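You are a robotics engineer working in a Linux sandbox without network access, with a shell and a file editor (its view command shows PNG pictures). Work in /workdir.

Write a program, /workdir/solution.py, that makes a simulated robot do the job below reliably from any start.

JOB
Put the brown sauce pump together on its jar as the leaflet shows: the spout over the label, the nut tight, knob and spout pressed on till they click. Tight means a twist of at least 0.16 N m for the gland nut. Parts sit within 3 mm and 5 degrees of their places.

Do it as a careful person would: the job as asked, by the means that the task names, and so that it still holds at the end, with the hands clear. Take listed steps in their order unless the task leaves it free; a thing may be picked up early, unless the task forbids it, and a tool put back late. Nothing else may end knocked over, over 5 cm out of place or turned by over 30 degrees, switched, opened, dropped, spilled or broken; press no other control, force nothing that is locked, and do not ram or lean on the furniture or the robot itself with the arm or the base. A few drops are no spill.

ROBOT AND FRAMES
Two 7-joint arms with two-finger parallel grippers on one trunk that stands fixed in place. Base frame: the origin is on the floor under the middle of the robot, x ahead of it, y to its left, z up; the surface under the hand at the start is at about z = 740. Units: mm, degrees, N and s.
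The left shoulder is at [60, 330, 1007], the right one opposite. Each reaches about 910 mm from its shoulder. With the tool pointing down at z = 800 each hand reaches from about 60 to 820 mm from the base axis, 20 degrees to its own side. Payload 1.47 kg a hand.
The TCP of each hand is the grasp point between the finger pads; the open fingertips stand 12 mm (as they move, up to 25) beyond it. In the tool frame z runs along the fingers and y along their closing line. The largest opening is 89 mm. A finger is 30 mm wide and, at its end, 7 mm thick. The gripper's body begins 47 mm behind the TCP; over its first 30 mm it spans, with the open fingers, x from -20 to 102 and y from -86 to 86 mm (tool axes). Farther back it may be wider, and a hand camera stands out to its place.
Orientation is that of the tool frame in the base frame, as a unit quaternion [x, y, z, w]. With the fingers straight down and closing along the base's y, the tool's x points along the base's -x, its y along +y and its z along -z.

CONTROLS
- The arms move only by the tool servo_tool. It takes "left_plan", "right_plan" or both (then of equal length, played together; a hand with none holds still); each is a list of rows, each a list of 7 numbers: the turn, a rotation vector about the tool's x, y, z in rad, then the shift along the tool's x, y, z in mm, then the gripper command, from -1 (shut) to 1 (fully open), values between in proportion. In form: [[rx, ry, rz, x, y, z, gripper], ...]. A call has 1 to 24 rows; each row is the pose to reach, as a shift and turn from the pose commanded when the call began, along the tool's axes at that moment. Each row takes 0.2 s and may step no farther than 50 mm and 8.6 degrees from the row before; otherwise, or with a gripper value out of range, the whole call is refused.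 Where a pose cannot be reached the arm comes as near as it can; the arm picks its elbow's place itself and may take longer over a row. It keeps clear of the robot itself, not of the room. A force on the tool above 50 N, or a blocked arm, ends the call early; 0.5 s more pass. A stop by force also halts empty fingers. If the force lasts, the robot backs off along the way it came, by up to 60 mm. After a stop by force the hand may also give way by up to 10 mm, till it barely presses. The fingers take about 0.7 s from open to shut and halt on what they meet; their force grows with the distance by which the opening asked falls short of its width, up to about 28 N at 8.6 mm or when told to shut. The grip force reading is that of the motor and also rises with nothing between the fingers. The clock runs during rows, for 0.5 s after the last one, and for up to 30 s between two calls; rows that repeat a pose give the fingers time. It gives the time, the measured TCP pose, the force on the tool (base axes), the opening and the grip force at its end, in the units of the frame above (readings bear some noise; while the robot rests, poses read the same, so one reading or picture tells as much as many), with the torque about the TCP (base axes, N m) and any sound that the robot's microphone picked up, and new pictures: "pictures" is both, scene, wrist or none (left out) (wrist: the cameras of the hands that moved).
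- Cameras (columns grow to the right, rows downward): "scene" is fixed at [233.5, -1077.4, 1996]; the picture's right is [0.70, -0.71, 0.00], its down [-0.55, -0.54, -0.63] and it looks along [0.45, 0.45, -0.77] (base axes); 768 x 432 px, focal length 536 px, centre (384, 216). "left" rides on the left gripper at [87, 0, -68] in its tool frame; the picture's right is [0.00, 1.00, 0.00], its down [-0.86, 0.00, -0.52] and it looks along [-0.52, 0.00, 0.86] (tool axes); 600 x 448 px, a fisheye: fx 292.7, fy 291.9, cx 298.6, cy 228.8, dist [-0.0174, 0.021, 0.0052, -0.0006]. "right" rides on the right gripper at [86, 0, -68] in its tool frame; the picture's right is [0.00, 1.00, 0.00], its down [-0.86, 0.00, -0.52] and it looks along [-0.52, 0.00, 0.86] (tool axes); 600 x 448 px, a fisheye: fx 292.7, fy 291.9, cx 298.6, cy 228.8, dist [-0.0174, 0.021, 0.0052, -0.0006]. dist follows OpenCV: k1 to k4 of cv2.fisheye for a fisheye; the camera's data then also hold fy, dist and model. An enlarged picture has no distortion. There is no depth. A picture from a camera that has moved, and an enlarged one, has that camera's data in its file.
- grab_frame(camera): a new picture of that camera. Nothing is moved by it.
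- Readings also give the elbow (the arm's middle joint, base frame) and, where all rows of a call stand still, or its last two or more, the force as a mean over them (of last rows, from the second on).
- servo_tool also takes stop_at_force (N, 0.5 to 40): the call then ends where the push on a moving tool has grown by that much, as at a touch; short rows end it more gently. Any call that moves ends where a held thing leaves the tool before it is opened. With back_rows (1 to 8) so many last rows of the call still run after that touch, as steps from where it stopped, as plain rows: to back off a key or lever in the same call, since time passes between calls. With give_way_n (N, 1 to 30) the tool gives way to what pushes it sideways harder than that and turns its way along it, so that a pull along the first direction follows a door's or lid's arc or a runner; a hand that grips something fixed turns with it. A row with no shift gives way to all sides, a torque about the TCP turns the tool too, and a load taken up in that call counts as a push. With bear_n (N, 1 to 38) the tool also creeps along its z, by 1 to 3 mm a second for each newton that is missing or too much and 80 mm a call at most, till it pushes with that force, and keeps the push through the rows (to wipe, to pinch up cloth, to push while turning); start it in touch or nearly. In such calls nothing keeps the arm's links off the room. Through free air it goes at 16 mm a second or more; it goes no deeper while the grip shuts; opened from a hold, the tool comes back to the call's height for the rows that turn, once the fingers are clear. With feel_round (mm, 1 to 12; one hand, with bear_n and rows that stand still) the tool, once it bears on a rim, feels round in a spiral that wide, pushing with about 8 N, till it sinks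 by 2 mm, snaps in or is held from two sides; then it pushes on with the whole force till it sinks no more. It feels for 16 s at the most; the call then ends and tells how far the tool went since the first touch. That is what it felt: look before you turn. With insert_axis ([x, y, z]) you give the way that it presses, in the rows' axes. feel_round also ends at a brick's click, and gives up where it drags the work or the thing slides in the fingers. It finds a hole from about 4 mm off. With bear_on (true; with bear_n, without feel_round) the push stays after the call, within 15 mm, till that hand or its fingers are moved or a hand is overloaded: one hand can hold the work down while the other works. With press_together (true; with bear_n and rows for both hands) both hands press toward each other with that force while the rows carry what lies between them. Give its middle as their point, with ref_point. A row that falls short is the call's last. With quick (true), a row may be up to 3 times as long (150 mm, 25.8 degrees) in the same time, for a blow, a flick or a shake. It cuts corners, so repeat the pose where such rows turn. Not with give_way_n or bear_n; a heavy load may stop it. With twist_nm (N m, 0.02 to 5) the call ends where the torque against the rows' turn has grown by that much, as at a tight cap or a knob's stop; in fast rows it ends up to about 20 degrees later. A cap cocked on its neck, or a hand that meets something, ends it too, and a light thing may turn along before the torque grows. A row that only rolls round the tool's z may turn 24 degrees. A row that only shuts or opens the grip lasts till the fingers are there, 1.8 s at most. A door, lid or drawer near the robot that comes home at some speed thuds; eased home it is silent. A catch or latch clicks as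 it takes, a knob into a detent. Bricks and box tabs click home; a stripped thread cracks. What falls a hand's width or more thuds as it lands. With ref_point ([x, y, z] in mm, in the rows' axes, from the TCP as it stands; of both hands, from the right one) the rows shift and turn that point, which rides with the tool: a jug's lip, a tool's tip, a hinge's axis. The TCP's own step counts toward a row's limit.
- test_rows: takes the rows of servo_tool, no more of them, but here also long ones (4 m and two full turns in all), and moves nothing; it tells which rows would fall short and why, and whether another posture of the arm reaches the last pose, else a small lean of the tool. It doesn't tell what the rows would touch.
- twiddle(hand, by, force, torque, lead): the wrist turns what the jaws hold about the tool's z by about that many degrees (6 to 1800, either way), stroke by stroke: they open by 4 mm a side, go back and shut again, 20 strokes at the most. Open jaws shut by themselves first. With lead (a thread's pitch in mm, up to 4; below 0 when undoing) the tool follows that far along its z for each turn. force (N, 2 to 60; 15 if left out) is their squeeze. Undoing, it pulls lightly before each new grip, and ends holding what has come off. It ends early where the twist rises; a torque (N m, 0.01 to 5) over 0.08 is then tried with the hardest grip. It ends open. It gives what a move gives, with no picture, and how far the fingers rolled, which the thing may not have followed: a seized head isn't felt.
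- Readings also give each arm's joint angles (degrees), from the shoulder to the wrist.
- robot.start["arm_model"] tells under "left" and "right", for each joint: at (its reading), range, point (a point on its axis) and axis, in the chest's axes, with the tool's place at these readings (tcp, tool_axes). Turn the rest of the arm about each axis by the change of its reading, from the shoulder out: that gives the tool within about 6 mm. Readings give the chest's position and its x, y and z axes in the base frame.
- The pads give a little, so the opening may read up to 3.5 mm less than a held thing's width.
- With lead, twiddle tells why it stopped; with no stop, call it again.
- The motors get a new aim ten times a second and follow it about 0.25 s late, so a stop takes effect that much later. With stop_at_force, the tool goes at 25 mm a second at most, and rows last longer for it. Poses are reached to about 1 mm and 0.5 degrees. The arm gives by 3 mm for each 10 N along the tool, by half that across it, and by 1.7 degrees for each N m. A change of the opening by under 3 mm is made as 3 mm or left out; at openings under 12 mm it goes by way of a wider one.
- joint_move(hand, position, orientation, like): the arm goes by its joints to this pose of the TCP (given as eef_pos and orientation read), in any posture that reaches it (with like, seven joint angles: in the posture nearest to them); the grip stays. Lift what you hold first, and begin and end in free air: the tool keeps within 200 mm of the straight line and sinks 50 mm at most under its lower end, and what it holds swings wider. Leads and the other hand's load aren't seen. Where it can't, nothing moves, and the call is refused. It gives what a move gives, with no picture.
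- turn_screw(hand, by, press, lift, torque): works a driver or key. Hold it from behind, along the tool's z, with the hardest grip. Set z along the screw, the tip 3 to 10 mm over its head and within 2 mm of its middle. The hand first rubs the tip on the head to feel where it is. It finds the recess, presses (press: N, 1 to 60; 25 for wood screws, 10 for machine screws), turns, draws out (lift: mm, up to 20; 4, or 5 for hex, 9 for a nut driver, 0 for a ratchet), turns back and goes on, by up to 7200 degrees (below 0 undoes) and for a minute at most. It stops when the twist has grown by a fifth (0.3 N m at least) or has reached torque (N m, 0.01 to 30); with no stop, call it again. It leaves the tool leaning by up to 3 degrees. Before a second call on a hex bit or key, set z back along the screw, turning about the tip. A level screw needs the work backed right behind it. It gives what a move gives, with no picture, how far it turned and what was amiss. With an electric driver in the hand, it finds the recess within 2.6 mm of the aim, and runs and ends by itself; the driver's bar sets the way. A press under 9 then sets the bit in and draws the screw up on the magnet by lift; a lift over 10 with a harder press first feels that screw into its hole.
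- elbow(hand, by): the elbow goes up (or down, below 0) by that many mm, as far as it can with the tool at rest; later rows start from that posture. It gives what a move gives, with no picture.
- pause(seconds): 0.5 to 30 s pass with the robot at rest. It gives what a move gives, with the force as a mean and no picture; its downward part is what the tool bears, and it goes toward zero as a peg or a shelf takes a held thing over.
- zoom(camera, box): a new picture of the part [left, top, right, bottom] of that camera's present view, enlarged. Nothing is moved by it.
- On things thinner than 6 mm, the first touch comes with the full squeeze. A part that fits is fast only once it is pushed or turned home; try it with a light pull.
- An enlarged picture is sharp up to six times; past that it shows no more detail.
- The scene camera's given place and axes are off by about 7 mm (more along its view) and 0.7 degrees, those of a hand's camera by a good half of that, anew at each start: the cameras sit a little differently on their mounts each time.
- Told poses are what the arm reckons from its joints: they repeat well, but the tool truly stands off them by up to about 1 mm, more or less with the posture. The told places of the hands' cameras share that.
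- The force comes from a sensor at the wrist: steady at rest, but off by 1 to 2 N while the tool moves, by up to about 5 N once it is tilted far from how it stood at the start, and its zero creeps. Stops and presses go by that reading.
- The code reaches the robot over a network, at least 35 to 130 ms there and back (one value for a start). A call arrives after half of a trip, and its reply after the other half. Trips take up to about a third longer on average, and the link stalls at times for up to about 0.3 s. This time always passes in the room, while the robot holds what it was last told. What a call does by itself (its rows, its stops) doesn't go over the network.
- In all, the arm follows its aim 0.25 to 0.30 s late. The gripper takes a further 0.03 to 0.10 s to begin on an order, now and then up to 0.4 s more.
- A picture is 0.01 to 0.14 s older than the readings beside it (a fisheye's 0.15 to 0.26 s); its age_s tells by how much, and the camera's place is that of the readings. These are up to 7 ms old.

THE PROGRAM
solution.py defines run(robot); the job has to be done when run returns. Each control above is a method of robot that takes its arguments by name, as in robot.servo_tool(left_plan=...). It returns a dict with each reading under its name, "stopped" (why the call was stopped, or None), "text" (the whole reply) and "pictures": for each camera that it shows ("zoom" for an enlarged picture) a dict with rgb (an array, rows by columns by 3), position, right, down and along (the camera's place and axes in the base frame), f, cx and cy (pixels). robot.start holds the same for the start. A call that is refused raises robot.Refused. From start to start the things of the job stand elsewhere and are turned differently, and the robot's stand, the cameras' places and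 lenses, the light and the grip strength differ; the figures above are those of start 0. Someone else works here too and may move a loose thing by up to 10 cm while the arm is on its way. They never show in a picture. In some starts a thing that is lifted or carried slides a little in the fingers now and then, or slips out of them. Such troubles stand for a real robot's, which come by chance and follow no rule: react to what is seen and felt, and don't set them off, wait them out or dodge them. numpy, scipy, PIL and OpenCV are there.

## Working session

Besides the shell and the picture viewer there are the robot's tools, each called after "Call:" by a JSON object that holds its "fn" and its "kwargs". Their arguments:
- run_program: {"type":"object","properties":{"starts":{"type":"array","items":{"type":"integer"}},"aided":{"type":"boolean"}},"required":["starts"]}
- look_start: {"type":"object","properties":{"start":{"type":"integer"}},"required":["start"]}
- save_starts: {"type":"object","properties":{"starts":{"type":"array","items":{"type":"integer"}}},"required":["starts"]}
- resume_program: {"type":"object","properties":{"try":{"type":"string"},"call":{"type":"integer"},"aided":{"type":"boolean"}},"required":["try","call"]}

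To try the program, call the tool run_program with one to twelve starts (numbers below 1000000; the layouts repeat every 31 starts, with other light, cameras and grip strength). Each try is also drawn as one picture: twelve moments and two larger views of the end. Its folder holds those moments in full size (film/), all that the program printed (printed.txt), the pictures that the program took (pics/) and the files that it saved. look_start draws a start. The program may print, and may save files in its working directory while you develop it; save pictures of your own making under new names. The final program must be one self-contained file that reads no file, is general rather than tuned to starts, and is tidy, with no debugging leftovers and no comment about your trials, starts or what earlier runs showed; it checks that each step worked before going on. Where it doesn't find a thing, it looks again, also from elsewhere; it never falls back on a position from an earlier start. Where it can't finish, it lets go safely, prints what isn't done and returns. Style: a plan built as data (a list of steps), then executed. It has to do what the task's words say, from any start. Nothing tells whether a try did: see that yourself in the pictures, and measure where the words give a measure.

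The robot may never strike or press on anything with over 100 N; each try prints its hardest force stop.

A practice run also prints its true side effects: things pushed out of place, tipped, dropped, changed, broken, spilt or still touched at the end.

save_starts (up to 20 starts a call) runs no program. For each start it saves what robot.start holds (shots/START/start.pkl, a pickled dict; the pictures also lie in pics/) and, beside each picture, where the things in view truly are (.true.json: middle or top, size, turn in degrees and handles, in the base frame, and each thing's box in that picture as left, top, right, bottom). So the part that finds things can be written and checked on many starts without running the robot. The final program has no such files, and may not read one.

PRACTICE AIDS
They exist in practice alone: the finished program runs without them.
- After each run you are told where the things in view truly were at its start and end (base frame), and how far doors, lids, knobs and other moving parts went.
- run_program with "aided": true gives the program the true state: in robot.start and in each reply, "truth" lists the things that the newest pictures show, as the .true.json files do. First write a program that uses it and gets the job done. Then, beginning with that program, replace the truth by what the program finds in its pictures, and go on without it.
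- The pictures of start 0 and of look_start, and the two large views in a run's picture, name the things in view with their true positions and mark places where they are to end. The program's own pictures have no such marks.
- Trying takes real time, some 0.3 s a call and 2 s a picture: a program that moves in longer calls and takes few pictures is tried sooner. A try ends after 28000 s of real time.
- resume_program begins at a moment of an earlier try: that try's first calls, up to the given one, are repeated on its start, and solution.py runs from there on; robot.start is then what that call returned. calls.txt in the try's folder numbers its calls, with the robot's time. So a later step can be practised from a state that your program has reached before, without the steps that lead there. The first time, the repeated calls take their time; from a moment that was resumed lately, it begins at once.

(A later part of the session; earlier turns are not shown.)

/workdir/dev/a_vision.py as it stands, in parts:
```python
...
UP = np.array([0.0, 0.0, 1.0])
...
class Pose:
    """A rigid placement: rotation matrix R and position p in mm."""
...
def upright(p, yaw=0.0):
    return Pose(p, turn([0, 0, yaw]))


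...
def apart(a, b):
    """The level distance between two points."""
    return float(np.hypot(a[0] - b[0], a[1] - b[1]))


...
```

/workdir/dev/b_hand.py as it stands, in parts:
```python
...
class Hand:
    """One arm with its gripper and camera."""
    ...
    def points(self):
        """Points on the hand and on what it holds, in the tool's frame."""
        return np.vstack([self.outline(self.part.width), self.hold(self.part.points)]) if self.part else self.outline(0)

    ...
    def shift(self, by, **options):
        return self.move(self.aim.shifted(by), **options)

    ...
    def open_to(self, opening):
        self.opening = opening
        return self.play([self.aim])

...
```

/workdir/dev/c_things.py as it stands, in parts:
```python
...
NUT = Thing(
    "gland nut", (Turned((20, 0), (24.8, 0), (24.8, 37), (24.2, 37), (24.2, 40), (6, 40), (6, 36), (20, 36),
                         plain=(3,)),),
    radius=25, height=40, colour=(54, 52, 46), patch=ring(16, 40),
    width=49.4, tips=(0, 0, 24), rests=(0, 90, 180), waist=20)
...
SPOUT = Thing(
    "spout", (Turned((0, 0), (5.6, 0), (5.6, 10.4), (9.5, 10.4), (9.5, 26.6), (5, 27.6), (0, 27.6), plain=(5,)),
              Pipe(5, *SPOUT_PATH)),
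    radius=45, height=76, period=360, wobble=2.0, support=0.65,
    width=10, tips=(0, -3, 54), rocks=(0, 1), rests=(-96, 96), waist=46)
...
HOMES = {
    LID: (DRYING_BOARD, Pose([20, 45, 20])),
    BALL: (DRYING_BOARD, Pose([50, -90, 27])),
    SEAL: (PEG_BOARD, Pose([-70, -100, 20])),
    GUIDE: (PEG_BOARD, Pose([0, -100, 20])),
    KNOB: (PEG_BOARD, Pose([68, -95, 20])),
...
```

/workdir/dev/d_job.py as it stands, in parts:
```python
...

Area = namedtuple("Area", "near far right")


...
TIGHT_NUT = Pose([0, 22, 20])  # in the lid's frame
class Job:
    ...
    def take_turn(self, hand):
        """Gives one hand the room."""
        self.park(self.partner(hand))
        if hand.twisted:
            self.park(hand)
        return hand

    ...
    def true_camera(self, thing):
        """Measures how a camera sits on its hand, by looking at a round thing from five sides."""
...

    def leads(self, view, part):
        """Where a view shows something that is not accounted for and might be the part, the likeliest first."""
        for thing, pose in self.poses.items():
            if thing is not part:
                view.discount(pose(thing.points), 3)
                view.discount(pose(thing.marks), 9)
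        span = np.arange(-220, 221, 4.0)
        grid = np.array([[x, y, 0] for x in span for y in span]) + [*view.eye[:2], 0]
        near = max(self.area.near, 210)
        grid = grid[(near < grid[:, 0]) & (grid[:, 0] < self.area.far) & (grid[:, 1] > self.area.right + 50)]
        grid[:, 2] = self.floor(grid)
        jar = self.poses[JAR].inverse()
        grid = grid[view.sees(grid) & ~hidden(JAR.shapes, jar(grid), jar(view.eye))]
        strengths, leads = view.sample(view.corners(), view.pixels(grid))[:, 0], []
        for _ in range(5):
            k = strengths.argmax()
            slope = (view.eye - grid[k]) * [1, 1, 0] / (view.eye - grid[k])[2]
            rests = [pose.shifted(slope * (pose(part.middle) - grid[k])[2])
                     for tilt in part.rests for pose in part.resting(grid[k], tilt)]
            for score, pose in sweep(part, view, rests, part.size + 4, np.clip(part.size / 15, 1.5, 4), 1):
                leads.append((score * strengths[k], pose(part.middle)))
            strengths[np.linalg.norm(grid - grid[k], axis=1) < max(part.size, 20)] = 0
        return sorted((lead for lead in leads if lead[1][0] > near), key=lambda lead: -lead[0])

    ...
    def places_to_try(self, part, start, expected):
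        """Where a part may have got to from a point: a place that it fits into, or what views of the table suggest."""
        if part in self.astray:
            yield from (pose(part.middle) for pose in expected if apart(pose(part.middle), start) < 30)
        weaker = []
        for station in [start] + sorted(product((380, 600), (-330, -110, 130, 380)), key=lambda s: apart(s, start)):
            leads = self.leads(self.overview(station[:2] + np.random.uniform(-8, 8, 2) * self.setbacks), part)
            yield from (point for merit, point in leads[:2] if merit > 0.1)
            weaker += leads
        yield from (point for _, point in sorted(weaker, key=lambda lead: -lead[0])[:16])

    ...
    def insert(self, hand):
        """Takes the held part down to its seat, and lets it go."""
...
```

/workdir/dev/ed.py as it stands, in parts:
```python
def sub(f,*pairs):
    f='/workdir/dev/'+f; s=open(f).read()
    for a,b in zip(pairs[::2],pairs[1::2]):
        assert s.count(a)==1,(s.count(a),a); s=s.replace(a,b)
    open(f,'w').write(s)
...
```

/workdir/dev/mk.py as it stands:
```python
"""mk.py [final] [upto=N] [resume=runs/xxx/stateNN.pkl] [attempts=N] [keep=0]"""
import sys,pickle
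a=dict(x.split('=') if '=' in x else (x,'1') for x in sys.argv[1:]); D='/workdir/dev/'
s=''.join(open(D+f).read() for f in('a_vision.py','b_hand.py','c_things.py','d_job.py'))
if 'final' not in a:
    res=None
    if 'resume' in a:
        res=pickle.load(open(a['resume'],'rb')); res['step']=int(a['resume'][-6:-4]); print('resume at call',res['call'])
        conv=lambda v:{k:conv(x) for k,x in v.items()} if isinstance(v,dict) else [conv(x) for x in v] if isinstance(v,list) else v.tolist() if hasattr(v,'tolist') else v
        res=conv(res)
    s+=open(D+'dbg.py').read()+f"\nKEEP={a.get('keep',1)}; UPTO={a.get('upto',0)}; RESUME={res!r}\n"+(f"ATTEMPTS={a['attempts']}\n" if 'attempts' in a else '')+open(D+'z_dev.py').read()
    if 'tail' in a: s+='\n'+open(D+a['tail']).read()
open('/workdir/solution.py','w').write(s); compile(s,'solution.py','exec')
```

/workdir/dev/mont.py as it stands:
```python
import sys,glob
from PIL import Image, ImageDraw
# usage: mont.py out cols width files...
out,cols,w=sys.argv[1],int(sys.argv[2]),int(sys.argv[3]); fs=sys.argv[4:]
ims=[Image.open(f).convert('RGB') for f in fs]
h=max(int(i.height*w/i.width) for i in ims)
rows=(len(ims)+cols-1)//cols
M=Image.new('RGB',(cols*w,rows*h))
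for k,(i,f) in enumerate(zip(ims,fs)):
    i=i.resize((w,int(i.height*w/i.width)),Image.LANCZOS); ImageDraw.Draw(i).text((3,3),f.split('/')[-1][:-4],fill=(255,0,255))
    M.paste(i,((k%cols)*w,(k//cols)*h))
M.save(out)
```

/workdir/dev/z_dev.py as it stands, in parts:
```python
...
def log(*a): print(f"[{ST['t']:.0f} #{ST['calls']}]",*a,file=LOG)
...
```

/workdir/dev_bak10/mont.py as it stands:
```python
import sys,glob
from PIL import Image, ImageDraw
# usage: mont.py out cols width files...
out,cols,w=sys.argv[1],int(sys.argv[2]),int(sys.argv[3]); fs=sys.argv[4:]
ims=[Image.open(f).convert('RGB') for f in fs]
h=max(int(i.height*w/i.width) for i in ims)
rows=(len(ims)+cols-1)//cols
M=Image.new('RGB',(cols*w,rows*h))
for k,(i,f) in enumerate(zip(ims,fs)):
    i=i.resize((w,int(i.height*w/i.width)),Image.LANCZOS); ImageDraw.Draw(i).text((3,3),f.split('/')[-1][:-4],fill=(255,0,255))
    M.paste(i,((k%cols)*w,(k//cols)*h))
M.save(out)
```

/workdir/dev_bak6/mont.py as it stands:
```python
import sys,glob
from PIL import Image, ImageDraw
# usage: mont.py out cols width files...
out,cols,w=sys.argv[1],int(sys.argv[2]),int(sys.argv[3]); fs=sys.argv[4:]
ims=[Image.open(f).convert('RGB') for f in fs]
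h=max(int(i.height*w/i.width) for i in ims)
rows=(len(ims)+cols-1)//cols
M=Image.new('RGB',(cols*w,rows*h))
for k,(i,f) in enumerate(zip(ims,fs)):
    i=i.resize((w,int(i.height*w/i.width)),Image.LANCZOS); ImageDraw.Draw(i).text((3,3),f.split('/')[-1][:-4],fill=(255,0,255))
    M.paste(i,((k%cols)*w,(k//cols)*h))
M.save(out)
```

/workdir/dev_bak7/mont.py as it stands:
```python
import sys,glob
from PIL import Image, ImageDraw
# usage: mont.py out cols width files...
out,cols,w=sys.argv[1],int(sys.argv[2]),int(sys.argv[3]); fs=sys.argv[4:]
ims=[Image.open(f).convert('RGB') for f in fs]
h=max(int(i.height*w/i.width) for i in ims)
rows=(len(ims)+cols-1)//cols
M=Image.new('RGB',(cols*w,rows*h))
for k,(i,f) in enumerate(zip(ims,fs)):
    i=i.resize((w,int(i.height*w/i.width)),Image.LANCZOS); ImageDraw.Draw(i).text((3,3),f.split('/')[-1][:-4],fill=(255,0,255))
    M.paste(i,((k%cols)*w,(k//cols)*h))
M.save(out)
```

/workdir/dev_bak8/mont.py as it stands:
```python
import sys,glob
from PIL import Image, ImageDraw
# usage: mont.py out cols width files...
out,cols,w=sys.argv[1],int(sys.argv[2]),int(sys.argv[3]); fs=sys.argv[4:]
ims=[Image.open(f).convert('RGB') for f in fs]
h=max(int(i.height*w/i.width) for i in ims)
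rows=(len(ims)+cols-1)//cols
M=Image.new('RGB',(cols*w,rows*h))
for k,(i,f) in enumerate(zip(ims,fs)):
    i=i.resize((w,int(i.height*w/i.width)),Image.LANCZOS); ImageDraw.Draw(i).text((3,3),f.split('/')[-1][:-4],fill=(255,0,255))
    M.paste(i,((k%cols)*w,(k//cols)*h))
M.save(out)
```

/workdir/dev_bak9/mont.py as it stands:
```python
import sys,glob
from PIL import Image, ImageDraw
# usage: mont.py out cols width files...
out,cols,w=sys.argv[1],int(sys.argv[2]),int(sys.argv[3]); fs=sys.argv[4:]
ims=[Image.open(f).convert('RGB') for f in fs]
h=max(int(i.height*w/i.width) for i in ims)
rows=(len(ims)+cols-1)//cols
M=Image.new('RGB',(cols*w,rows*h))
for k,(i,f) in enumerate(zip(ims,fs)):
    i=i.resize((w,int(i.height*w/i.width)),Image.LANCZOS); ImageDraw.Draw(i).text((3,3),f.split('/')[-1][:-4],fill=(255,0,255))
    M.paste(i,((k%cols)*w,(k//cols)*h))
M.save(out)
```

View /tmp/m2.png

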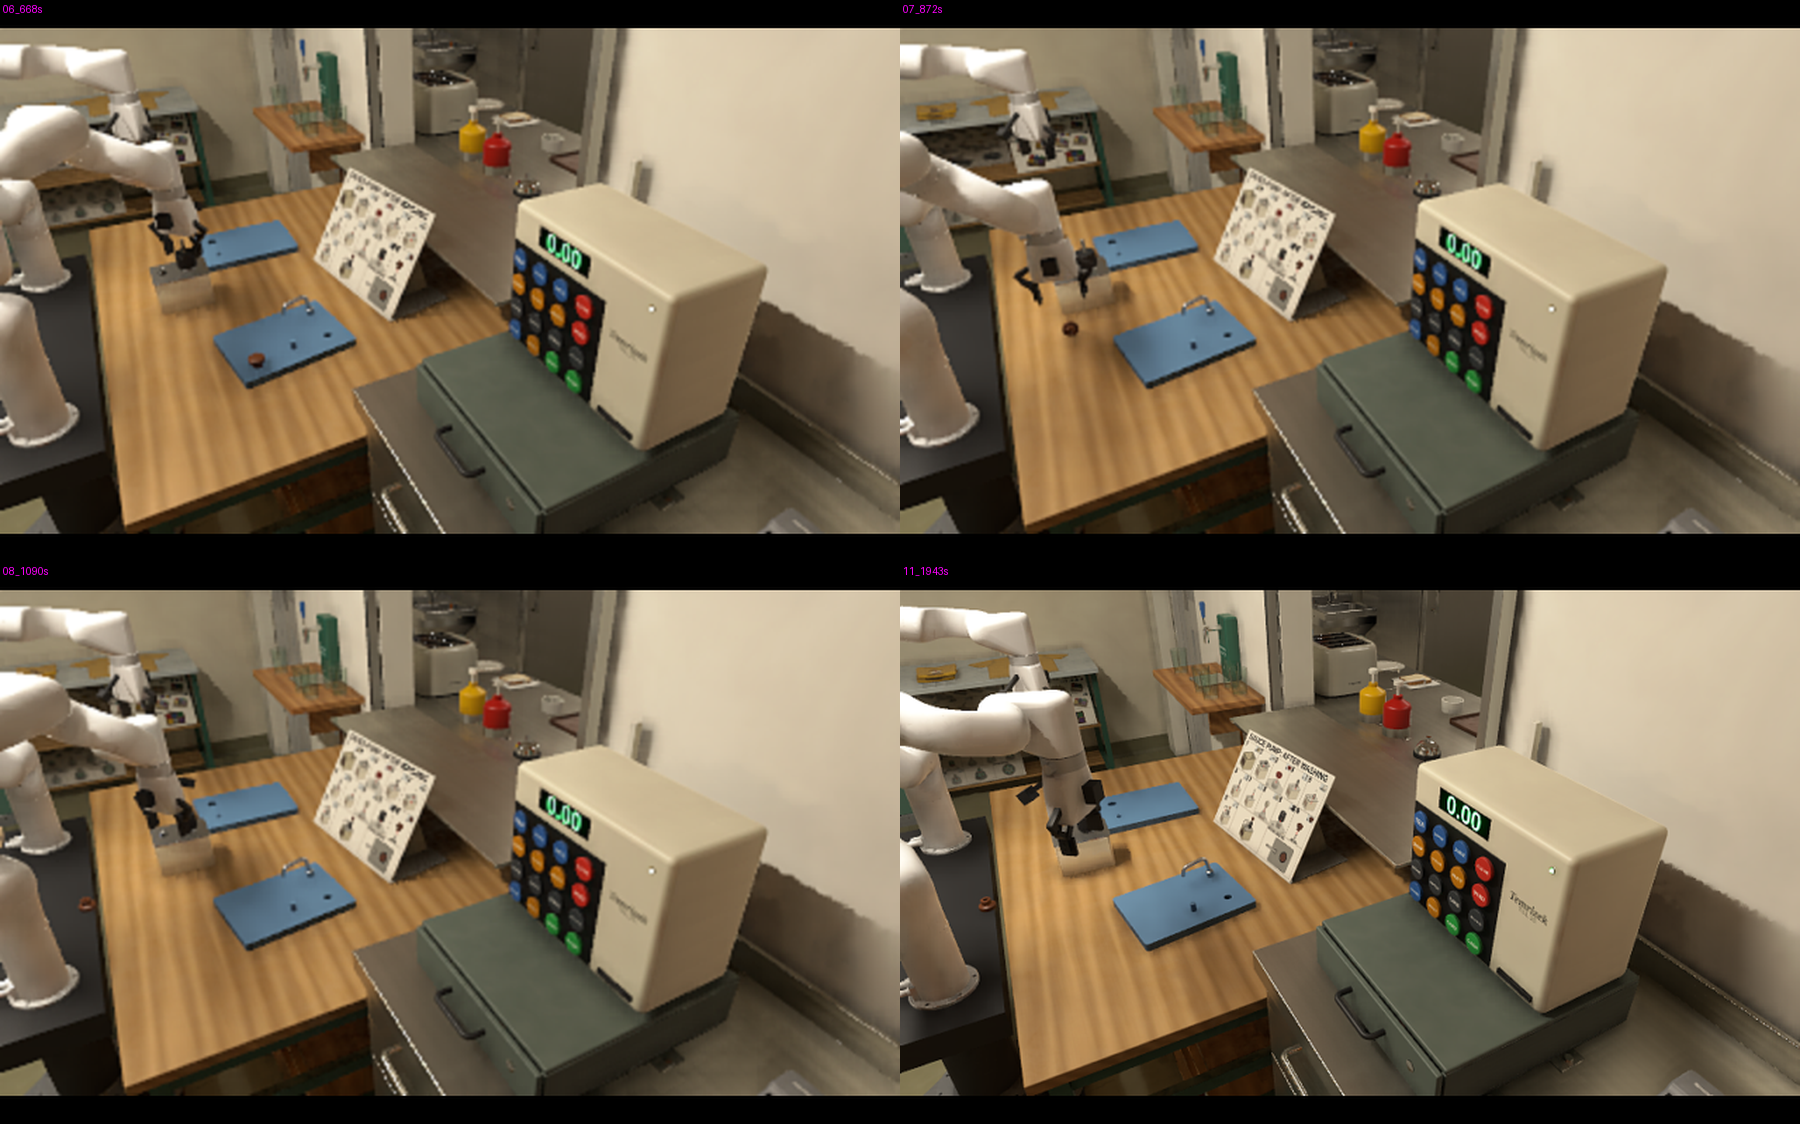

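```bash
cd /workdir && cat dev/mkres.py | cut -c1-260; cat dev/ed.py; grep -n "def sees" -A8 dev/a_vision.py; grep -n "def corners" -A14 dev/a_vision.py; grep -n "def discount" -A10 dev/a_vision.py; cat runs/067_start13012/pics/*_right.json | head -c 900
```

```text
"""mkres.py PART UPTO run:call:state ... -> dev/e19a.py (several resume points in one build)"""
import sys,pickle
conv=lambda v:{k:conv(x) for k,x in v.items()} if isinstance(v,dict) else [conv(x) for x in v] if isinstance(v,list) else v.tolist() if hasattr(v,'tolist') else v
S={}
for a in sys.argv[2:]:
    run,call,n,*at=a.split(':'); st=pickle.load(open(f'/workdir/runs/{run}/state{int(n):02d}.pkl','rb')); st['step']=int(n); st['at']=eval(at[0]) if at else None
    t=[float(l.split()[1]) for l in open(f'/workdir/runs/{run}/calls.txt') if l.split() and l.split()[0]==call][0]; S[t]=conv(st)
open('/workdir/dev/e19a.py','w').write(f'''STATES={S!r}
_run2=run
def run(robot):
    global RESUME
    RESUME=STATES[min(STATES,key=lambda t:abs(t-robot.start['time']))]
    _run2(robot)
_loc=Job.locate
def locate(s,part):
    if not ST.get('once'): ST['once']=1; s.astray[part]=np.array(RESUME['at'],float) if RESUME['at'] else s.seat(part)(part.middle)
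    return _loc(s,part)
Job.locate=locate
spy(Job,'uncock',lambda s,r,p:'')
''')
def sub(f,*pairs):
    f='/workdir/dev/'+f; s=open(f).read()
    for a,b in zip(pairs[::2],pairs[1::2]):
        assert s.count(a)==1,(s.count(a),a); s=s.replace(a,b)
    open(f,'w').write(s)
def between(f,a,b,new):
    f='/workdir/dev/'+f; s=open(f).read(); assert s.count(a)==1,(s.count(a),a)
    i=s.index(a); j=s.index(b,i); open(f,'w').write(s[:i]+new+s[j:])
331:    def sees(self, points):
332-        """Which points lie in the picture, and not behind the gripper."""
333-        pixels = self.pixels(points)
334-        size = np.array(self.rgb.shape[1::-1])
335-        clear = ((pixels > 4) & (pixels < size - 5)).all(-1)
336-        eye, ray = self.mount.p, self.tool.inverse()(points) - self.mount.p
337-        clear &= unit(ray) @ self.mount.R[:, 2] > 0.48
338-        tip = fingertip(self.width)
339-        for x in (15.5, 8.0, 0.0, -8.0, -15.5):
307:    def corners(self):
308-        """How strongly the picture changes in all directions round each pixel, from 0 to 1."""
309-        change = sum(cv2.cornerMinEigenVal(np.sqrt(plane.astype(np.float32) + 6), 9) for plane in cv2.split(self.rgb))
310-        return np.clip(change / 6, 0, 1) ** 0.4 * self.interest
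311-
312-    def discount(self, points, radius):
313-        """Makes a search pay little heed to what lies within some pixels of the points."""
314-        for pixel in self.pixels(points).astype(int).tolist():
315-            cv2.circle(self.interest, pixel, radius, 0.2, -1)
316-
317-    def likeness(self, colour):
318-        """How like a colour each pixel is, from 0 to 1. Hue counts for much and brightness for little."""
319-        mix = np.array([[1 / 3, 1 / 3, 1 / 3], [1, -1, 0], [0, -1, 1]]) / [[0.55], [0.15], [0.17]]
320-        gap = np.log((cv2.blur(self.rgb, (3, 3)) / self.cast + 10.0) / (np.array(colour) + 10.0)) @ mix.T
321-        return np.exp(-(gap ** 2).sum(2) / 2).astype(np.float32)
312:    def discount(self, points, radius):
313-        """Makes a search pay little heed to what lies within some pixels of the points."""
314-        for pixel in self.pixels(points).astype(int).tolist():
315-            cv2.circle(self.interest, pixel, radius, 0.2, -1)
316-
317-    def likeness(self, colour):
318-        """How like a colour each pixel is, from 0 to 1. Hue counts for much and brightness for little."""
319-        mix = np.array([[1 / 3, 1 / 3, 1 / 3], [1, -1, 0], [0, -1, 1]]) / [[0.55], [0.15], [0.17]]
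320-        gap = np.log((cv2.blur(self.rgb, (3, 3)) / self.cast + 10.0) / (np.array(colour) + 10.0)) @ mix.T
321-        return np.exp(-(gap ** 2).sum(2) / 2).astype(np.float32)
322-
{"position": [373.7, -325.8, 1095.0], "right": [0.0004, 1.0, 0.0004], "down": [0.8563, -0.0006, 0.5165], "along": [0.5165, 0.0001, -0.8563], "f": 292.7, "cx": 298.6, "cy": 228.8, "fy": 291.9, "dist": [-0.0174, 0.021, 0.0052, -0.0006], "model": "fisheye", "age_s": 0.255}{"position": [413.8, -145.0, 1199.0], "right": [0.1739, 0.9848, -0.0018], "down": [0.844, -0.1481, 0.5156], "along": [0.5075, -0.091, -0.8569], "f": 292.7, "cx": 298.6, "cy": 228.8, "fy": 291.9, "dist": [-0.0174, 0.021, 0.0052, -0.0006], "model": "fisheye", "age_s": 0.242}{"position": [489.6, -255.1, 1119.1], "right": [0.3437, 0.9391, -0.0006], "down": [0.806, -0.2947, 0.5134], "along": [0.4819, -0.177, -0.8582], "f": 292.7, "cx": 298.6, "cy": 228.8, "fy": 291.9, "dist": [-0.0174, 0.021, 0.0052, -0.0006], "model": "fisheye", "age_s": 0.225}{"position": [491.3, -255.7, 1118.7], "right": [0.3437, 0.939, 0.0034], "down": [0.8
```

```bash
cd /workdir && python3 - <<'E'
import sys; sys.path.insert(0,'dev')
from ed import *
sub('d_job.py',
'''Area = namedtuple("Area", "near far right")
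''','''STATIONS = [(250, -20), *product((380, 600), (-330, -110, 130, 380))]  # whence a hand's camera sees table and stand

Area = namedtuple("Area", "near far right")
''',
'''    def leads(self, view, part):
''','''    def within_near_edge(self, points):
        """Which points stay short of the near edge. Between the arms, the robot's stand is level with the table."""
        x, y, _ = points.T
        return np.where(np.abs(y) < 220, (x > self.area.near) | ((80 < x) & (x < 185)), x > max(self.area.near, 210))

    def leads(self, view, part):
''',
'''        near = max(self.area.near, 210)
        grid = grid[(near < grid[:, 0]) & (grid[:, 0] < self.area.far) & (grid[:, 1] > self.area.right + 50)]
''','''        grid = grid[self.within_near_edge(grid) & (grid[:, 0] < self.area.far) & (grid[:, 1] > self.area.right + 50)]
''',
'''(lead for lead in leads if lead[1][0] > near)''','''(lead for lead in leads if self.within_near_edge(lead[1]))''',
'''sorted(product((380, 600), (-330, -110, 130, 380)), key=lambda s: apart(s, start))''','''sorted(STATIONS, key=lambda station: apart(station, start))''')
E
cat > dev/e40.py <<'E'
_run2=run
def run(robot):
    global RESUME
    lid=upright([396,33,827.3],-91)
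    P={'drying board':upright([609,276,740],-89),'peg board':upright([574,-285,740],-82),'jar':upright([395,33,740],-91),'lid':lid}
    P['seal']=lid*Pose([0,22,20.3]); P['barrel']=b=lid*Pose([0,22,-69.3]); P['ball']=b*Pose([0,0,4]); P['spring']=b*Pose([0,0,6.3])
    P['plunger']=b*Pose([0,0,66.3]); P['rod guide']=b*Pose([0,0,107.8]); P['gland nut']=lid*TIGHT_NUT
    P['knob']=upright([350,-150,740],0); P['spout']=P['peg board']*HOMES[SPOUT][1]
    robot.start['pictures']={k:robot.grab_frame(camera=k)['pictures'][k] for k in('left','right')}
    ms=[vars(Hand(robot,n).mount) for n in('left','right')]
    RESUME=dict(poses={n:vars(p) for n,p in P.items()},built=['jar','lid','seal','barrel','ball','spring','plunger','rod guide','gland nut'],mounts=ms,step=12)
    _run2(robot)
_fitm=Job.locate
def locate(s,part):
    if not ST.get('once'):
        ST['once']=1
        for h in s.hands:
            h.doubt=np.array([1,1,4,.5,.5,0]); h.opening=89; h.open_to(89)
        hf=s.hand_for
        for h in s.hands:
            s.hand_for=lambda p,h=h: s.take_turn(h)
            try: s.true_camera(NUT)
            except Setback as e: log('truing',e)
            h.shift(100*UP)
        del s.hand_for
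        s.astray[part]=np.array([350,-150,800.])
    return _fitm(s,part)
Job.locate=locate
E
grep -n "def apart" -A3 dev/a_vision.py; python3 dev/mk.py keep=0 tail=e40.py
```

```text
95:def apart(a, b):
96-    """The level distance between two points."""
97-    return float(np.hypot(a[0] - b[0], a[1] - b[1]))
98-
```

Call:
{"fn": "resume_program", "kwargs": {"try": "067_start13012", "call": 510, "aided": true}}

```text
start 13012: the program ran to its end; ended at 1409 s after 260 calls; force stops 0; side effects: none; picture: runs/068_start13012/film.png
truly, at the start (base frame, mm): brown sauce jar middle [593.0, -56.0, 787.0], turned -106.0 degrees; sauce pump lid middle [654.0, 257.0, 774.0], turned -89.0 degrees; barrel seal middle [465.0, -231.0, 765.0], turned -82.0 degrees; pump barrel middle [453.0, 223.0, 797.0], turned 14.0 degrees; valve ball middle [520.0, 225.0, 774.0], turned -89.0 degrees; pump spring middle [582.0, -340.0, 790.0], turned -82.0 degrees; pump plunger middle [671.0, -327.0, 795.0], turned -82.0 degrees; rod guide middle [475.0, -300.0, 768.0], turned -82.0 degrees; gland nut middle [542.0, -240.0, 780.0], turned -82.0 degrees; plunger knob middle [490.0, -366.0, 774.0], turned -82.0 degrees; pump spout middle [629.0, -222.0, 784.0], turned -82.0 degrees; blue peg board middle [574.0, -285.0, 761.0], turned -82.0 degrees
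truly, at the end (base frame, mm): brown sauce jar middle [395.0, 33.0, 787.0], turned -91.0 degrees; sauce pump lid middle [396.0, 34.0, 841.0], turned -91.0 degrees; pump plunger middle [418.0, 32.0, 873.0], turned -78.0 degrees; rod guide middle [418.0, 32.0, 874.0], turned -71.0 degrees; gland nut middle [418.0, 33.0, 867.0], turned -82.0 degrees; plunger knob middle [418.0, 32.0, 925.0], turned -119.0 degrees; pump spout middle [324.0, 34.0, 878.0], turned -91.0 degrees; blue peg board middle [574.0, -285.0, 761.0], turned -82.0 degrees; blue drying board middle [609.0, 276.0, 754.0], turned -89.0 degrees
The pump is put together.
```

```bash
cd /workdir && grep -v "open_to\|see_held\|see_built\|true_camera" runs/068_start13012/log.txt | cut -c1-230 | head -90; ls runs/068_start13012 | grep "leads\|examine"
```

```text
[934 #0] == press the knob on
[941 #5]    v1 recognise nut sup 0.88 n 245 p [419.9  33.4 840.3] yaw -91.0 d [ 2.   0.8 -7. ] [ 0.4 -0.7 -0. ] TRUE [418.0, 33.0] z[847.0, 887.0] yaw -82.0 tilt 0
[941 #5]    v1 recognise nut sup 0.88 n 245 p [419.9  33.4 840.3] yaw -91.0 d [-1.  -0.2 -7. ] [ 0.4 -0.7  0. ] TRUE [418.0, 33.0] z[847.0, 887.0] yaw -82.0 tilt 0
[948 #11]    sweep gland nut 22 0.1s [('0.23', [418.0, 32.0, 847.0], 0)] TRUE [418.0, 33.0] z[847.0, 887.0] yaw -82.0 tilt 0
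[952 #14]    sweep gland nut 22 0.0s [('0.19', [419.0, 31.0, 847.0], 0)] TRUE [418.0, 33.0] z[847.0, 887.0] yaw -82.0 tilt 0
[972 #26]    v3 recognise nut sup 0.92 n 263 p [415.4  35.7 849.7] yaw -0.0 d [0.1 0.3 2.4] [-0.2 -0.8  0. ] TRUE [418.0, 33.0] z[847.0, 887.0] yaw -82.0 tilt 0
[972 #26]    v3 recognise nut sup 0.92 n 263 p [415.4  35.7 849.7] yaw -0.0 d [-2.9  2.3  2.4] [-0.1 -0.8  0. ] TRUE [418.0, 33.0] z[847.0, 887.0] yaw -82.0 tilt 0
[1001 #47]    sweep drying board 120 0.6s [('0.62', [609.0, 276.0, 740.0], -89)] TRUE [609.0, 276.0] z[740.0, 768.0] yaw -89.0 tilt 0
[1001 #47]    v5 see_board drying sup 0.72 n 324 p [608.4 277.7 740. ] yaw -89.3 d [-0.6  1.7  0. ] [ 0.   0.  -0.3] TRUE [609.0, 276.0] z[740.0, 768.0] yaw -89.0 tilt 0
[1006 #49]      . joint_move {'hand': 'left', 'position': [380.0, 400.0, 1050.0]} p [380.3, 399.6, 1050.0] F [0.0, 0.6, 0.1] Tz -0.01 w 89.0 |  []
[1010 #52]    sweep peg board 120 0.7s [('0.63', [574.0, -285.0, 740.0], -82)] TRUE [574.0, -285.0] z[740.0, 782.0] yaw -82.0 tilt 0
[1010 #52]    v6 see_board peg sup 1.00 n 316 p [ 573.4 -285.7  740. ] yaw -81.7 d [-0.6 -0.7  0. ] [0.  0.  0.3] TRUE [574.0, -285.0] z[740.0, 782.0] yaw -82.0 tilt 0
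[1014 #54]      . joint_move {'hand': 'right', 'position': [380.0, -400.0, 1050.0]} p [379.8, -400.1, 1049.3] F [-0.5, 0.1, 0.0] Tz 0.03 w 89.0 |  []
[1019 #57]    v7 recognise lid sup 0.85 n 248 p [395.8  33.3 827.7] yaw -90.7 d [-0.2  0.3  0.4] [0.  0.  0.3] TRUE [396.0, 33.0] z[827.0, 855.0] yaw -91.0 tilt 0
[1019 #57]    v7 recognise lid sup 0.37 n 284 p [395.5  38.  827. ] yaw -83.9 d [ 1.  -1.  -0.3] [ 0.   0.  -0.9] TRUE [396.0, 33.0] z[827.0, 855.0] yaw -91.0 tilt 0
[1036 #69]    sweep knob 15 0.2s [] TRUE [150.0, -69.0] z[740.0, 768.0] yaw 36.0 tilt 180
[1036 #69]    sweep knob 15 0.2s [] TRUE [150.0, -69.0] z[740.0, 768.0] yaw 36.0 tilt 180
[1036 #69]    sweep knob 15 0.4s [] TRUE [150.0, -69.0] z[740.0, 768.0] yaw 36.0 tilt 180
[1036 #69]    sweep knob 20 0.1s [] TRUE [150.0, -69.0] z[740.0, 768.0] yaw 36.0 tilt 180
[1036 #69]    sweep knob 20 0.2s [] TRUE [150.0, -69.0] z[740.0, 768.0] yaw 36.0 tilt 180
[1036 #69]    sweep knob 20 0.2s [] TRUE [150.0, -69.0] z[740.0, 768.0] yaw 36.0 tilt 180
[1036 #69]    sweep knob 20 0.1s [] TRUE [150.0, -69.0] z[740.0, 768.0] yaw 36.0 tilt 180
[1036 #69]    sweep knob 15 0.2s [] TRUE [150.0, -69.0] z[740.0, 768.0] yaw 36.0 tilt 180
[1036 #69]    sweep knob 15 0.2s [] TRUE [150.0, -69.0] z[740.0, 768.0] yaw 36.0 tilt 180
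[1036 #69]    sweep knob 15 0.4s [] TRUE [150.0, -69.0] z[740.0, 768.0] yaw 36.0 tilt 180
[1036 #69]    sweep knob 20 0.0s [] TRUE [150.0, -69.0] z[740.0, 768.0] yaw 36.0 tilt 180
[1036 #69]    sweep knob 20 0.2s [] TRUE [150.0, -69.0] z[740.0, 768.0] yaw 36.0 tilt 180
[1036 #69]    sweep knob 20 0.2s [] TRUE [150.0, -69.0] z[740.0, 768.0] yaw 36.0 tilt 180
[1036 #69]    sweep knob 20 0.1s [] TRUE [150.0, -69.0] z[740.0, 768.0] yaw 36.0 tilt 180
[1036 #69]    examine v8 knob at [ 349. -152.  754.] -> none [ 350.6 -151.5  752.9] tilt 2 sup 0.03 n 348 TRUE [150.0, -69.0, 754.0] tilt 180 3s
[1044 #72]    leads knob eye [ 271. -123. 1117.] 0.04[ 165. -171.  756.] 0.04[477.  -8. 759.] 0.03[ 170. -142.  759.] 0.03[ 185. -215.  759.]TRUE [150.0, -69.0, 754.0] tilt 180
[1049 #75]    leads knob eye [ 300.  -83. 1116.] 0.03[ 172. -162.  759.] 0.03[ 168. -195.  756.]TRUE [150.0, -69.0, 754.0] tilt 180
[1054 #78]    leads knob eye [ 170.    7. 1116.] 0.33[151. -69. 754.] 0.22[151. -68. 754.] 0.13[151. -69. 754.] 0.13[151. -69. 754.] 0.03[301.  19. 855.]TRUE [150.0, -69.0, 754.0] tilt 180
[1072 #90]    sweep knob 20 0.0s [('0.25', [151.0, -69.0, 740.0], 0), ('0.17', [153.0, -64.0, 740.0], 0)] TRUE [150.0, -69.0] z[740.0, 768.0] yaw 36.0 tilt 180
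[1072 #90]    examine v12 knob at [151. -69. 754.] -> OK [150.5 -69.  753.8] tilt 180 sup 0.90 n 886 TRUE [150.0, -69.0, 754.0] tilt 180 10s
[1072 #90]    side_grip right yaw -181 hold [-7.  -0.  19.7] lean -7 -> 75
[1072 #90]    obstructed False ease 56
[1088 #92]      . joint_move {'hand': 'right', 'position': [380.0, -400.0, 1050.0]} p [380.2, -399.9, 1049.6] F [-0.3, 0.2, 0.1] Tz 0.01 w 89.0 |  []
[1106 #103]    close_on right knob w 37.8 yaw -181 lean 7 reach 430 err [-0.   0.4  0.8] F [-0.3  0.2 -0.1]
[1129 #109]      . touch [340.3, -280.3, 772.1] F [1.3, -0.7, 1.5] 
[1129 #109]    let_go foot [ 340.7 -280.6  762.7] F [ 1.3 -0.7  1.5]
[1140 #114]      . joint_move {'hand': 'right', 'position': [380.0, -400.0, 1050.0]} p [380.2, -400.3, 1049.5] F [-0.4, 0.0, 0.0] Tz 0.03 w 54.1 |  []
[1144 #117]    sweep drying board 120 0.6s [('0.63', [608.0, 278.0, 740.0], -89)] TRUE [609.0, 276.0] z[740.0, 768.0] yaw -89.0 tilt 0
[1144 #117]    v13 see_board drying sup 0.86 n 324 p [608.7 276.5 740. ] yaw -89.2 d [ 0.3 -1.2  0. ] [0. 0. 0.] TRUE [609.0, 276.0] z[740.0, 768.0] yaw -89.0 tilt 0
[1152 #121]    sweep peg board 120 0.7s [('0.65', [573.0, -286.0, 740.0], -82)] TRUE [574.0, -285.0] z[740.0, 782.0] yaw -82.0 tilt 0
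[1152 #121]    v14 see_board peg sup 1.00 n 320 p [ 573.4 -285.7  740. ] yaw -81.8 d [-0. -0.  0.] [ 0.   0.  -0.1] TRUE [574.0, -285.0] z[740.0, 782.0] yaw -82.0 tilt 0
[1157 #124]    v15 recognise lid sup 0.85 n 249 p [395.3  33.4 827.8] yaw -90.6 d [1.  0.1 0.2] [0.  0.  0.1] TRUE [396.0, 33.0] z[827.0, 855.0] yaw -91.0 tilt 0
[1157 #124]    v15 recognise lid sup 0.37 n 284 p [395.   38.2 827.7] yaw -83.7 d [ 0.6 -1.1  0.1] [ 0.  0. -1.] TRUE [396.0, 33.0] z[827.0, 855.0] yaw -91.0 tilt 0
[1174 #136]    sweep knob 20 0.0s [('0.19', [342.0, -265.0, 740.0], 0), ('0.16', [344.0, -270.0, 740.0], 0)] TRUE [342.0, -268.0] z[732.0, 787.0] yaw 170.0 tilt 99
[1174 #136]    sweep knob 20 0.1s [('0.13', [353.0, -274.0, 768.0], 0), ('0.13', [344.0, -277.0, 768.0], 0)] TRUE [342.0, -268.0] z[732.0, 787.0] yaw 170.0 tilt 99
[1174 #136]    sweep knob 20 0.1s [('0.20', [342.0, -267.0, 740.0], 0), ('0.16', [350.0, -267.0, 740.0], 0)] TRUE [342.0, -268.0] z[732.0, 787.0] yaw 170.0 tilt 99
[1174 #136]    sweep knob 20 0.2s [('0.24', [350.0, -285.0, 750.0], 90), ('0.23', [344.0, -285.0, 750.0], 90), ('0.23', [338.0, -246.0, 750.0], -75)] TRUE [342.0, -268.0] z[732.0, 787.0] yaw 170.0 tilt 99
[1174 #136]    sweep knob 20 0.1s [('0.20', [351.0, -273.0, 768.0], 0), ('0.14', [344.0, -277.0, 768.0], 0)] TRUE [342.0, -268.0] z[732.0, 787.0] yaw 170.0 tilt 99
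[1174 #136]    examine v16 knob at [ 341. -267.  761.] -> OK [ 342.4 -268.4  759.5] tilt 97 sup 0.89 n 494 TRUE [342.0, -268.0, 759.0] tilt 99 17s
[1174 #136]    side_grip right yaw -85 hold [ 0.   0.  14.6] lean -28 -> 69
[1174 #136]    obstructed False ease 56
[1206 #146]    close_on right knob w 37.8 yaw -85 lean 28 reach 390 err [-0.3  0.6  0.2] F [-0.3  0.   0.3]
[1229 #152]      . touch [340.5, -130.7, 764.1] F [0.8, -0.4, 2.5] 
[1229 #152]    let_go foot [ 340.8 -116.8  739.8] F [ 0.8 -0.4  2.5]
[1241 #158]    sweep drying board 120 0.7s [('0.64', [609.0, 276.0, 740.0], -89)] TRUE [609.0, 276.0] z[740.0, 768.0] yaw -89.0 tilt 0
[1241 #158]    v17 see_board drying sup 0.79 n 324 p [609.  277.2 740. ] yaw -89.2 d [0.3 0.7 0. ] [ 0.  0. -0.] TRUE [609.0, 276.0] z[740.0, 768.0] yaw -89.0 tilt 0
[1249 #162]    sweep peg board 120 0.6s [('0.63', [573.0, -286.0, 740.0], -82)] TRUE [574.0, -285.0] z[740.0, 782.0] yaw -82.0 tilt 0
[1249 #162]    v18 see_board peg sup 1.00 n 317 p [ 573.6 -285.3  740. ] yaw -81.8 d [0.2 0.4 0. ] [ 0.   0.  -0.1] TRUE [574.0, -285.0] z[740.0, 782.0] yaw -82.0 tilt 0
[1254 #165]    v19 recognise lid sup 0.85 n 249 p [395.4  33.5 827.6] yaw -90.7 d [ 0.1  0.1 -0.2] [ 0.  0. -0.] TRUE [396.0, 33.0] z[827.0, 855.0] yaw -91.0 tilt 0
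[1254 #165]    v19 recognise lid sup 0.37 n 282 p [395.   38.3 827.6] yaw -83.8 d [-0.3 -1.1 -0.3] [ 0.   0.  -1.1] TRUE [396.0, 33.0] z[827.0, 855.0] yaw -91.0 tilt 0
[1270 #177]    sweep knob 15 0.4s [('0.25', [345.0, -122.0, 766.0], -93), ('0.24', [340.0, -131.0, 752.0], 64)] TRUE [340.0, -117.0] z[740.0, 768.0] yaw -120.0 tilt 0
[1270 #177]    examine v20 knob at [ 341. -116.  754.] -> OK [ 340.5 -117.2  753.8] tilt 0 sup 0.96 n 348 TRUE [340.0, -117.0, 754.0] tilt 0 17s
[1270 #177]    obstructed False ease 56
[1298 #182]    close_on right knob w 37.8 yaw -20 lean 0 reach 369 err [ 0.2  0.4 -0.1] F [-0.4  0.1  0.1]
[1316 #190]    v22 recognise lid sup 0.79 n 264 p [395.7  33.5 828.2] yaw -90.8 d [0.3 0.  0.5] [ 0.   0.  -0.1] TRUE [396.0, 33.0] z[827.0, 855.0] yaw -91.0 tilt 0
[1316 #190]    v22 recognise lid sup 0.38 n 266 p [395.3  29.8 828.6] yaw -96.1 d [-0.1  2.3  1. ] [0.  0.  2.6] TRUE [396.0, 33.0] z[827.0, 855.0] yaw -91.0 tilt 0
[1324 #196]    enter probe [0. 0. 0.] mouth [417.3  32.1 924.2] foot [417.   32.5 917. ] F [-0.5  0.2 -0.4]
[1331 #203]      . servo_tool {} p [418.1, 32.8, 948.8] F [-1.9, -0.7, 14.5] Tz 0.03 w 37.8 |  ['heard: snap']
[1331 #203]    press_home True F [-1.9 -0.7 14.5] foot [418.6  32.9 911.3]
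[1331 #203]    let_go foot [418.6  32.9 911.3] F [-1.9 -0.7 14.5]
[1336 #209] == press the spout in
[1345 #213]    v25 recognise spout sup 0.93 n 201 p [ 665.4 -216.1  751.5] yaw -81.9 d [1.2 0.4 0. ] [ 0.1  0.3 -0. ] TRUE [629.0, -222.0] z[739.0, 829.0] yaw -82.0 tilt 9
[1345 #213]    v25 recognise spout sup 0.60 n 202 p [ 671.6 -213.8  751.5] yaw -81.7 d [-0.1  1.2  0. ] [1.2 0.7 0.3] TRUE [629.0, -222.0] z[739.0, 829.0] yaw -82.0 tilt 9
[1345 #213]    obstructed False ease 56
[1355 #220]    close_on right spout w 9.9 yaw -172 lean 9 reach 154 err [-0.2 -0.2 -0.3] F [-0.5  0.4  0.1]
[1373 #228]    v27 recognise lid sup 0.75 n 271 p [395.9  33.3 828. ] yaw -90.9 d [ 0.2 -0.2 -0.1] [ 0.   0.  -0.1] TRUE [396.0, 33.0] z[827.0, 855.0] yaw -91.0 tilt 0
[1373 #228]    v27 recognise lid sup 0.75 n 271 p [395.9  33.3 828. ] yaw -90.9 d [-1.3 -4.7 -0.1] [ 0.   0.  -6.1] TRUE [396.0, 33.0] z[827.0, 855.0] yaw -91.0 tilt 0
[1387 #240]    enter probe [0. 0. 0.] mouth [356.   34.  851.8] foot [356.2  33.9 844.7] F [-0.8  0.5 -0.2]
[1394 #247]      . servo_tool {} p [352.5, 34.3, 919.0] F [-3.5, -3.0, 16.8] Tz 0.0 w 9.9 |  ['heard: snap']
[1394 #247]    press_home True F [-3.5 -3.  16.8] foot [356.4  34.8 839.9]
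[1394 #247]    let_go foot [356.4  34.8 839.9] F [-3.5 -3.  16.8]
[1405 #254]   WORLD spout [629.0, -222.0] z[739.0, 829.0] yaw -82.0 tilt 9 -> [324.0, 34.0] z[839.0, 917.0] yaw -91.0 tilt 0
[1405 #254] == take the hands away
[1408 #256] END
v008_knob_examine.jpg
v009_knob_leads.jpg
v010_knob_leads.jpg
v011_knob_leads.jpg
v012_knob_examine.jpg
v016_knob_examine.jpg
v020_knob_examine.jpg
```

View /workdir/runs/068_start13012/film.png

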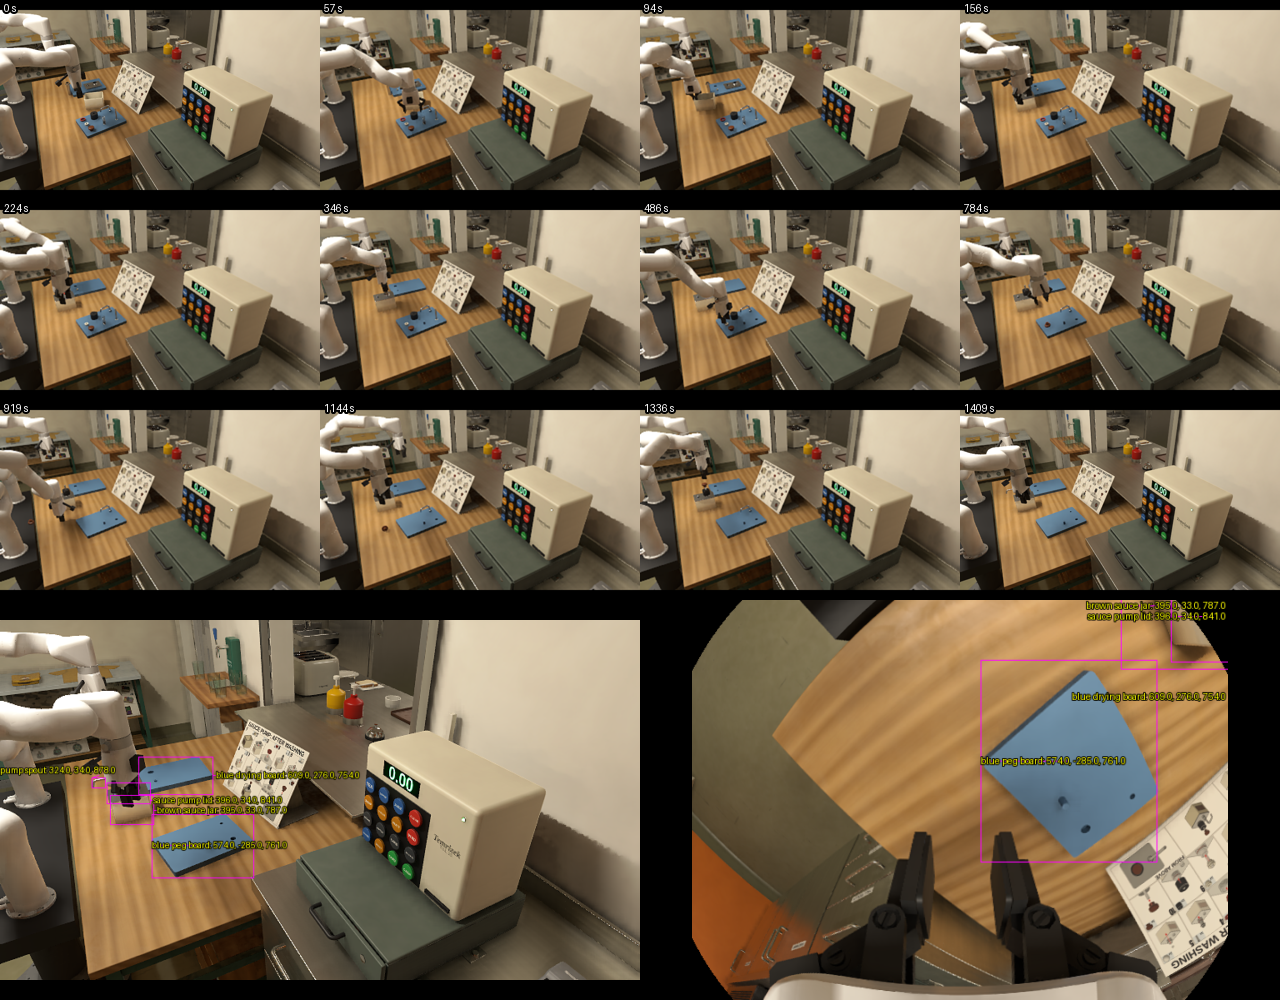

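```bash
cd /workdir && python3 dev/mont.py /tmp/m2.png 3 600 runs/068_start13012/v009_knob_leads.jpg runs/068_start13012/v010_knob_leads.jpg runs/068_start13012/v011_knob_leads.jpg
```

```text
(no output)
```

View /tmp/m2.png

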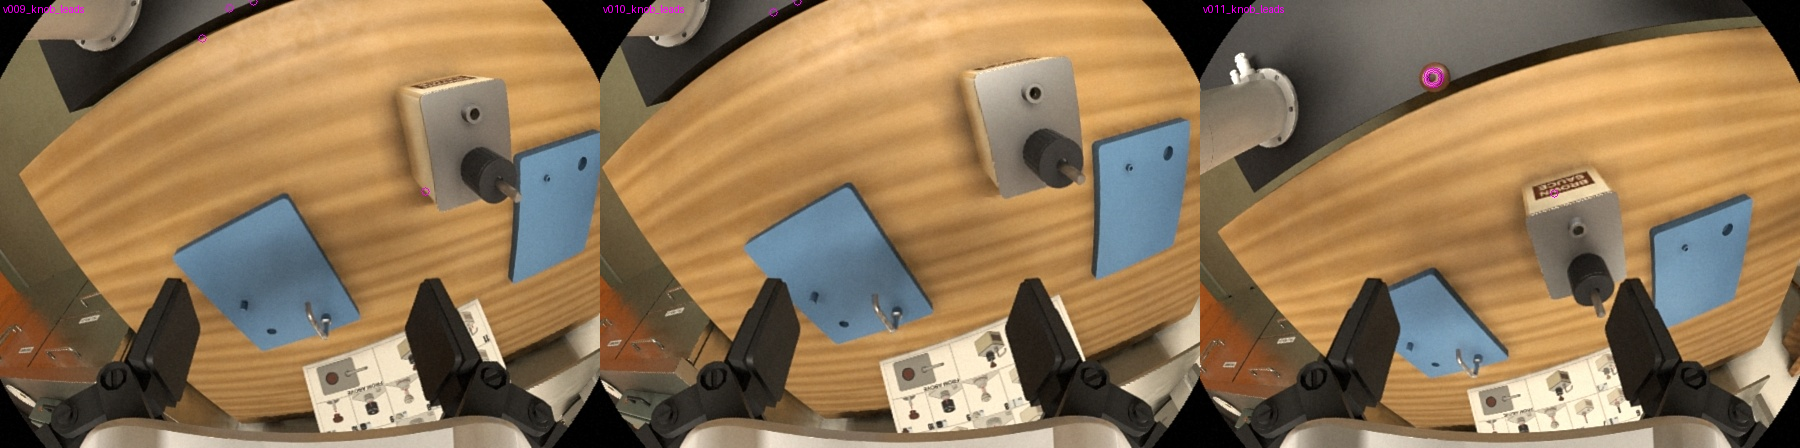

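```bash
cd /workdir && python3 - <<'E'
import sys; sys.path.insert(0,'dev')
from ed import *
sub('d_job.py','''[:, 0], []
        for _ in range(5):''','''[:, 0], []
        for _ in range(7):''','''key=lambda lead: -lead[0])[:16])''','''key=lambda lead: -lead[0])[:20])''')
E
python3 dev/mk.py final; awk 'length>120' solution.py | wc -l; diff solution.py dev_bak10/solution_final.py
for s in 10009 20019; do echo; echo $s; sed -n '110,330p' runs/067_start$s/calls.txt | awk '$4!="servo_tool" && $4!="pause" {printf "%s:%d:%s ", $1,$2,substr($4,1,4)}'; done
```

```text
0
820,821d819
< STATIONS = [(250, -20), *product((380, 600), (-330, -110, 130, 380))]  # whence a hand's camera sees table and stand
< 
1082,1086d1079
<     def within_near_edge(self, points):
<         """Which points stay short of the near edge. Between the arms, the robot's stand is level with the table."""
<         x, y, _ = points.T
<         return np.where(np.abs(y) < 220, (x > self.area.near) | ((80 < x) & (x < 185)), x > max(self.area.near, 210))
< 
1095c1088,1089
<         grid = grid[self.within_near_edge(grid) & (grid[:, 0] < self.area.far) & (grid[:, 1] > self.area.right + 50)]
---
>         near = max(self.area.near, 210)
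>         grid = grid[(near < grid[:, 0]) & (grid[:, 0] < self.area.far) & (grid[:, 1] > self.area.right + 50)]
1100c1094
<         for _ in range(7):
---
>         for _ in range(5):
1108c1102
<         return sorted((lead for lead in leads if self.within_near_edge(lead[1])), key=lambda lead: -lead[0])
---
>         return sorted((lead for lead in leads if lead[1][0] > near), key=lambda lead: -lead[0])
1166c1160
<         for station in [start] + sorted(STATIONS, key=lambda station: apart(station, start)):
---
>         for station in [start] + sorted(product((380, 600), (-330, -110, 130, 380)), key=lambda s: apart(s, start)):
1170c1164
<         yield from (point for _, point in sorted(weaker, key=lambda lead: -lead[0])[:20])
---
>         yield from (point for _, point in sorted(weaker, key=lambda lead: -lead[0])[:16])

10009
125:192:zoom 127:193:zoom 129:194:zoom 145:210:zoom 148:213:zoom 152:222:join 155:227:grab 159:234:grab 162:239:zoom 165:241:zoom 168:244:zoom 171:248:zoom 174:251:zoom 190:296:grab 194:303:grab 196:308:join 199:313:zoom 202:315:zoom 205:318:zoom 208:322:zoom 211:325:zoom 221:363:grab 225:370:grab 227:375:join 230:380:zoom 233:382:zoom 236:385:zoom 239:389:zoom 242:391:zoom 246:413:zoom 257:431:zoom 259:432:zoom 261:433:zoom 278:456:zoom 281:461:zoom 293:479:zoom 295:481:zoom 297:482:zoom 307:492:zoom 311:500:zoom 326:524:zoom 328:525:zoom 330:526:zoom 
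20019
118:180:zoom 122:188:zoom 135:211:zoom 137:212:zoom 139:214:zoom 150:226:zoom 153:230:zoom 159:242:grab 163:251:grab 165:256:join 168:260:zoom 171:263:zoom 174:266:zoom 177:270:zoom 180:273:zoom 195:315:grab 199:323:grab 202:328:zoom 205:330:zoom 208:333:zoom 211:338:zoom 214:341:zoom 226:383:grab 230:392:grab 232:397:join 235:402:zoom 238:404:zoom 241:407:zoom 244:411:zoom 247:414:zoom 259:453:grab 263:461:grab 266:466:zoom 269:469:zoom 272:472:zoom 275:476:zoom 278:479:zoom 280:497:join 293:525:grab 297:533:grab 300:538:zoom 303:540:zoom 306:543:zoom 309:548:zoom 312:551:zoom 316:570:zoom 325:588:zoom 327:589:zoom 329:590:zoom 
```

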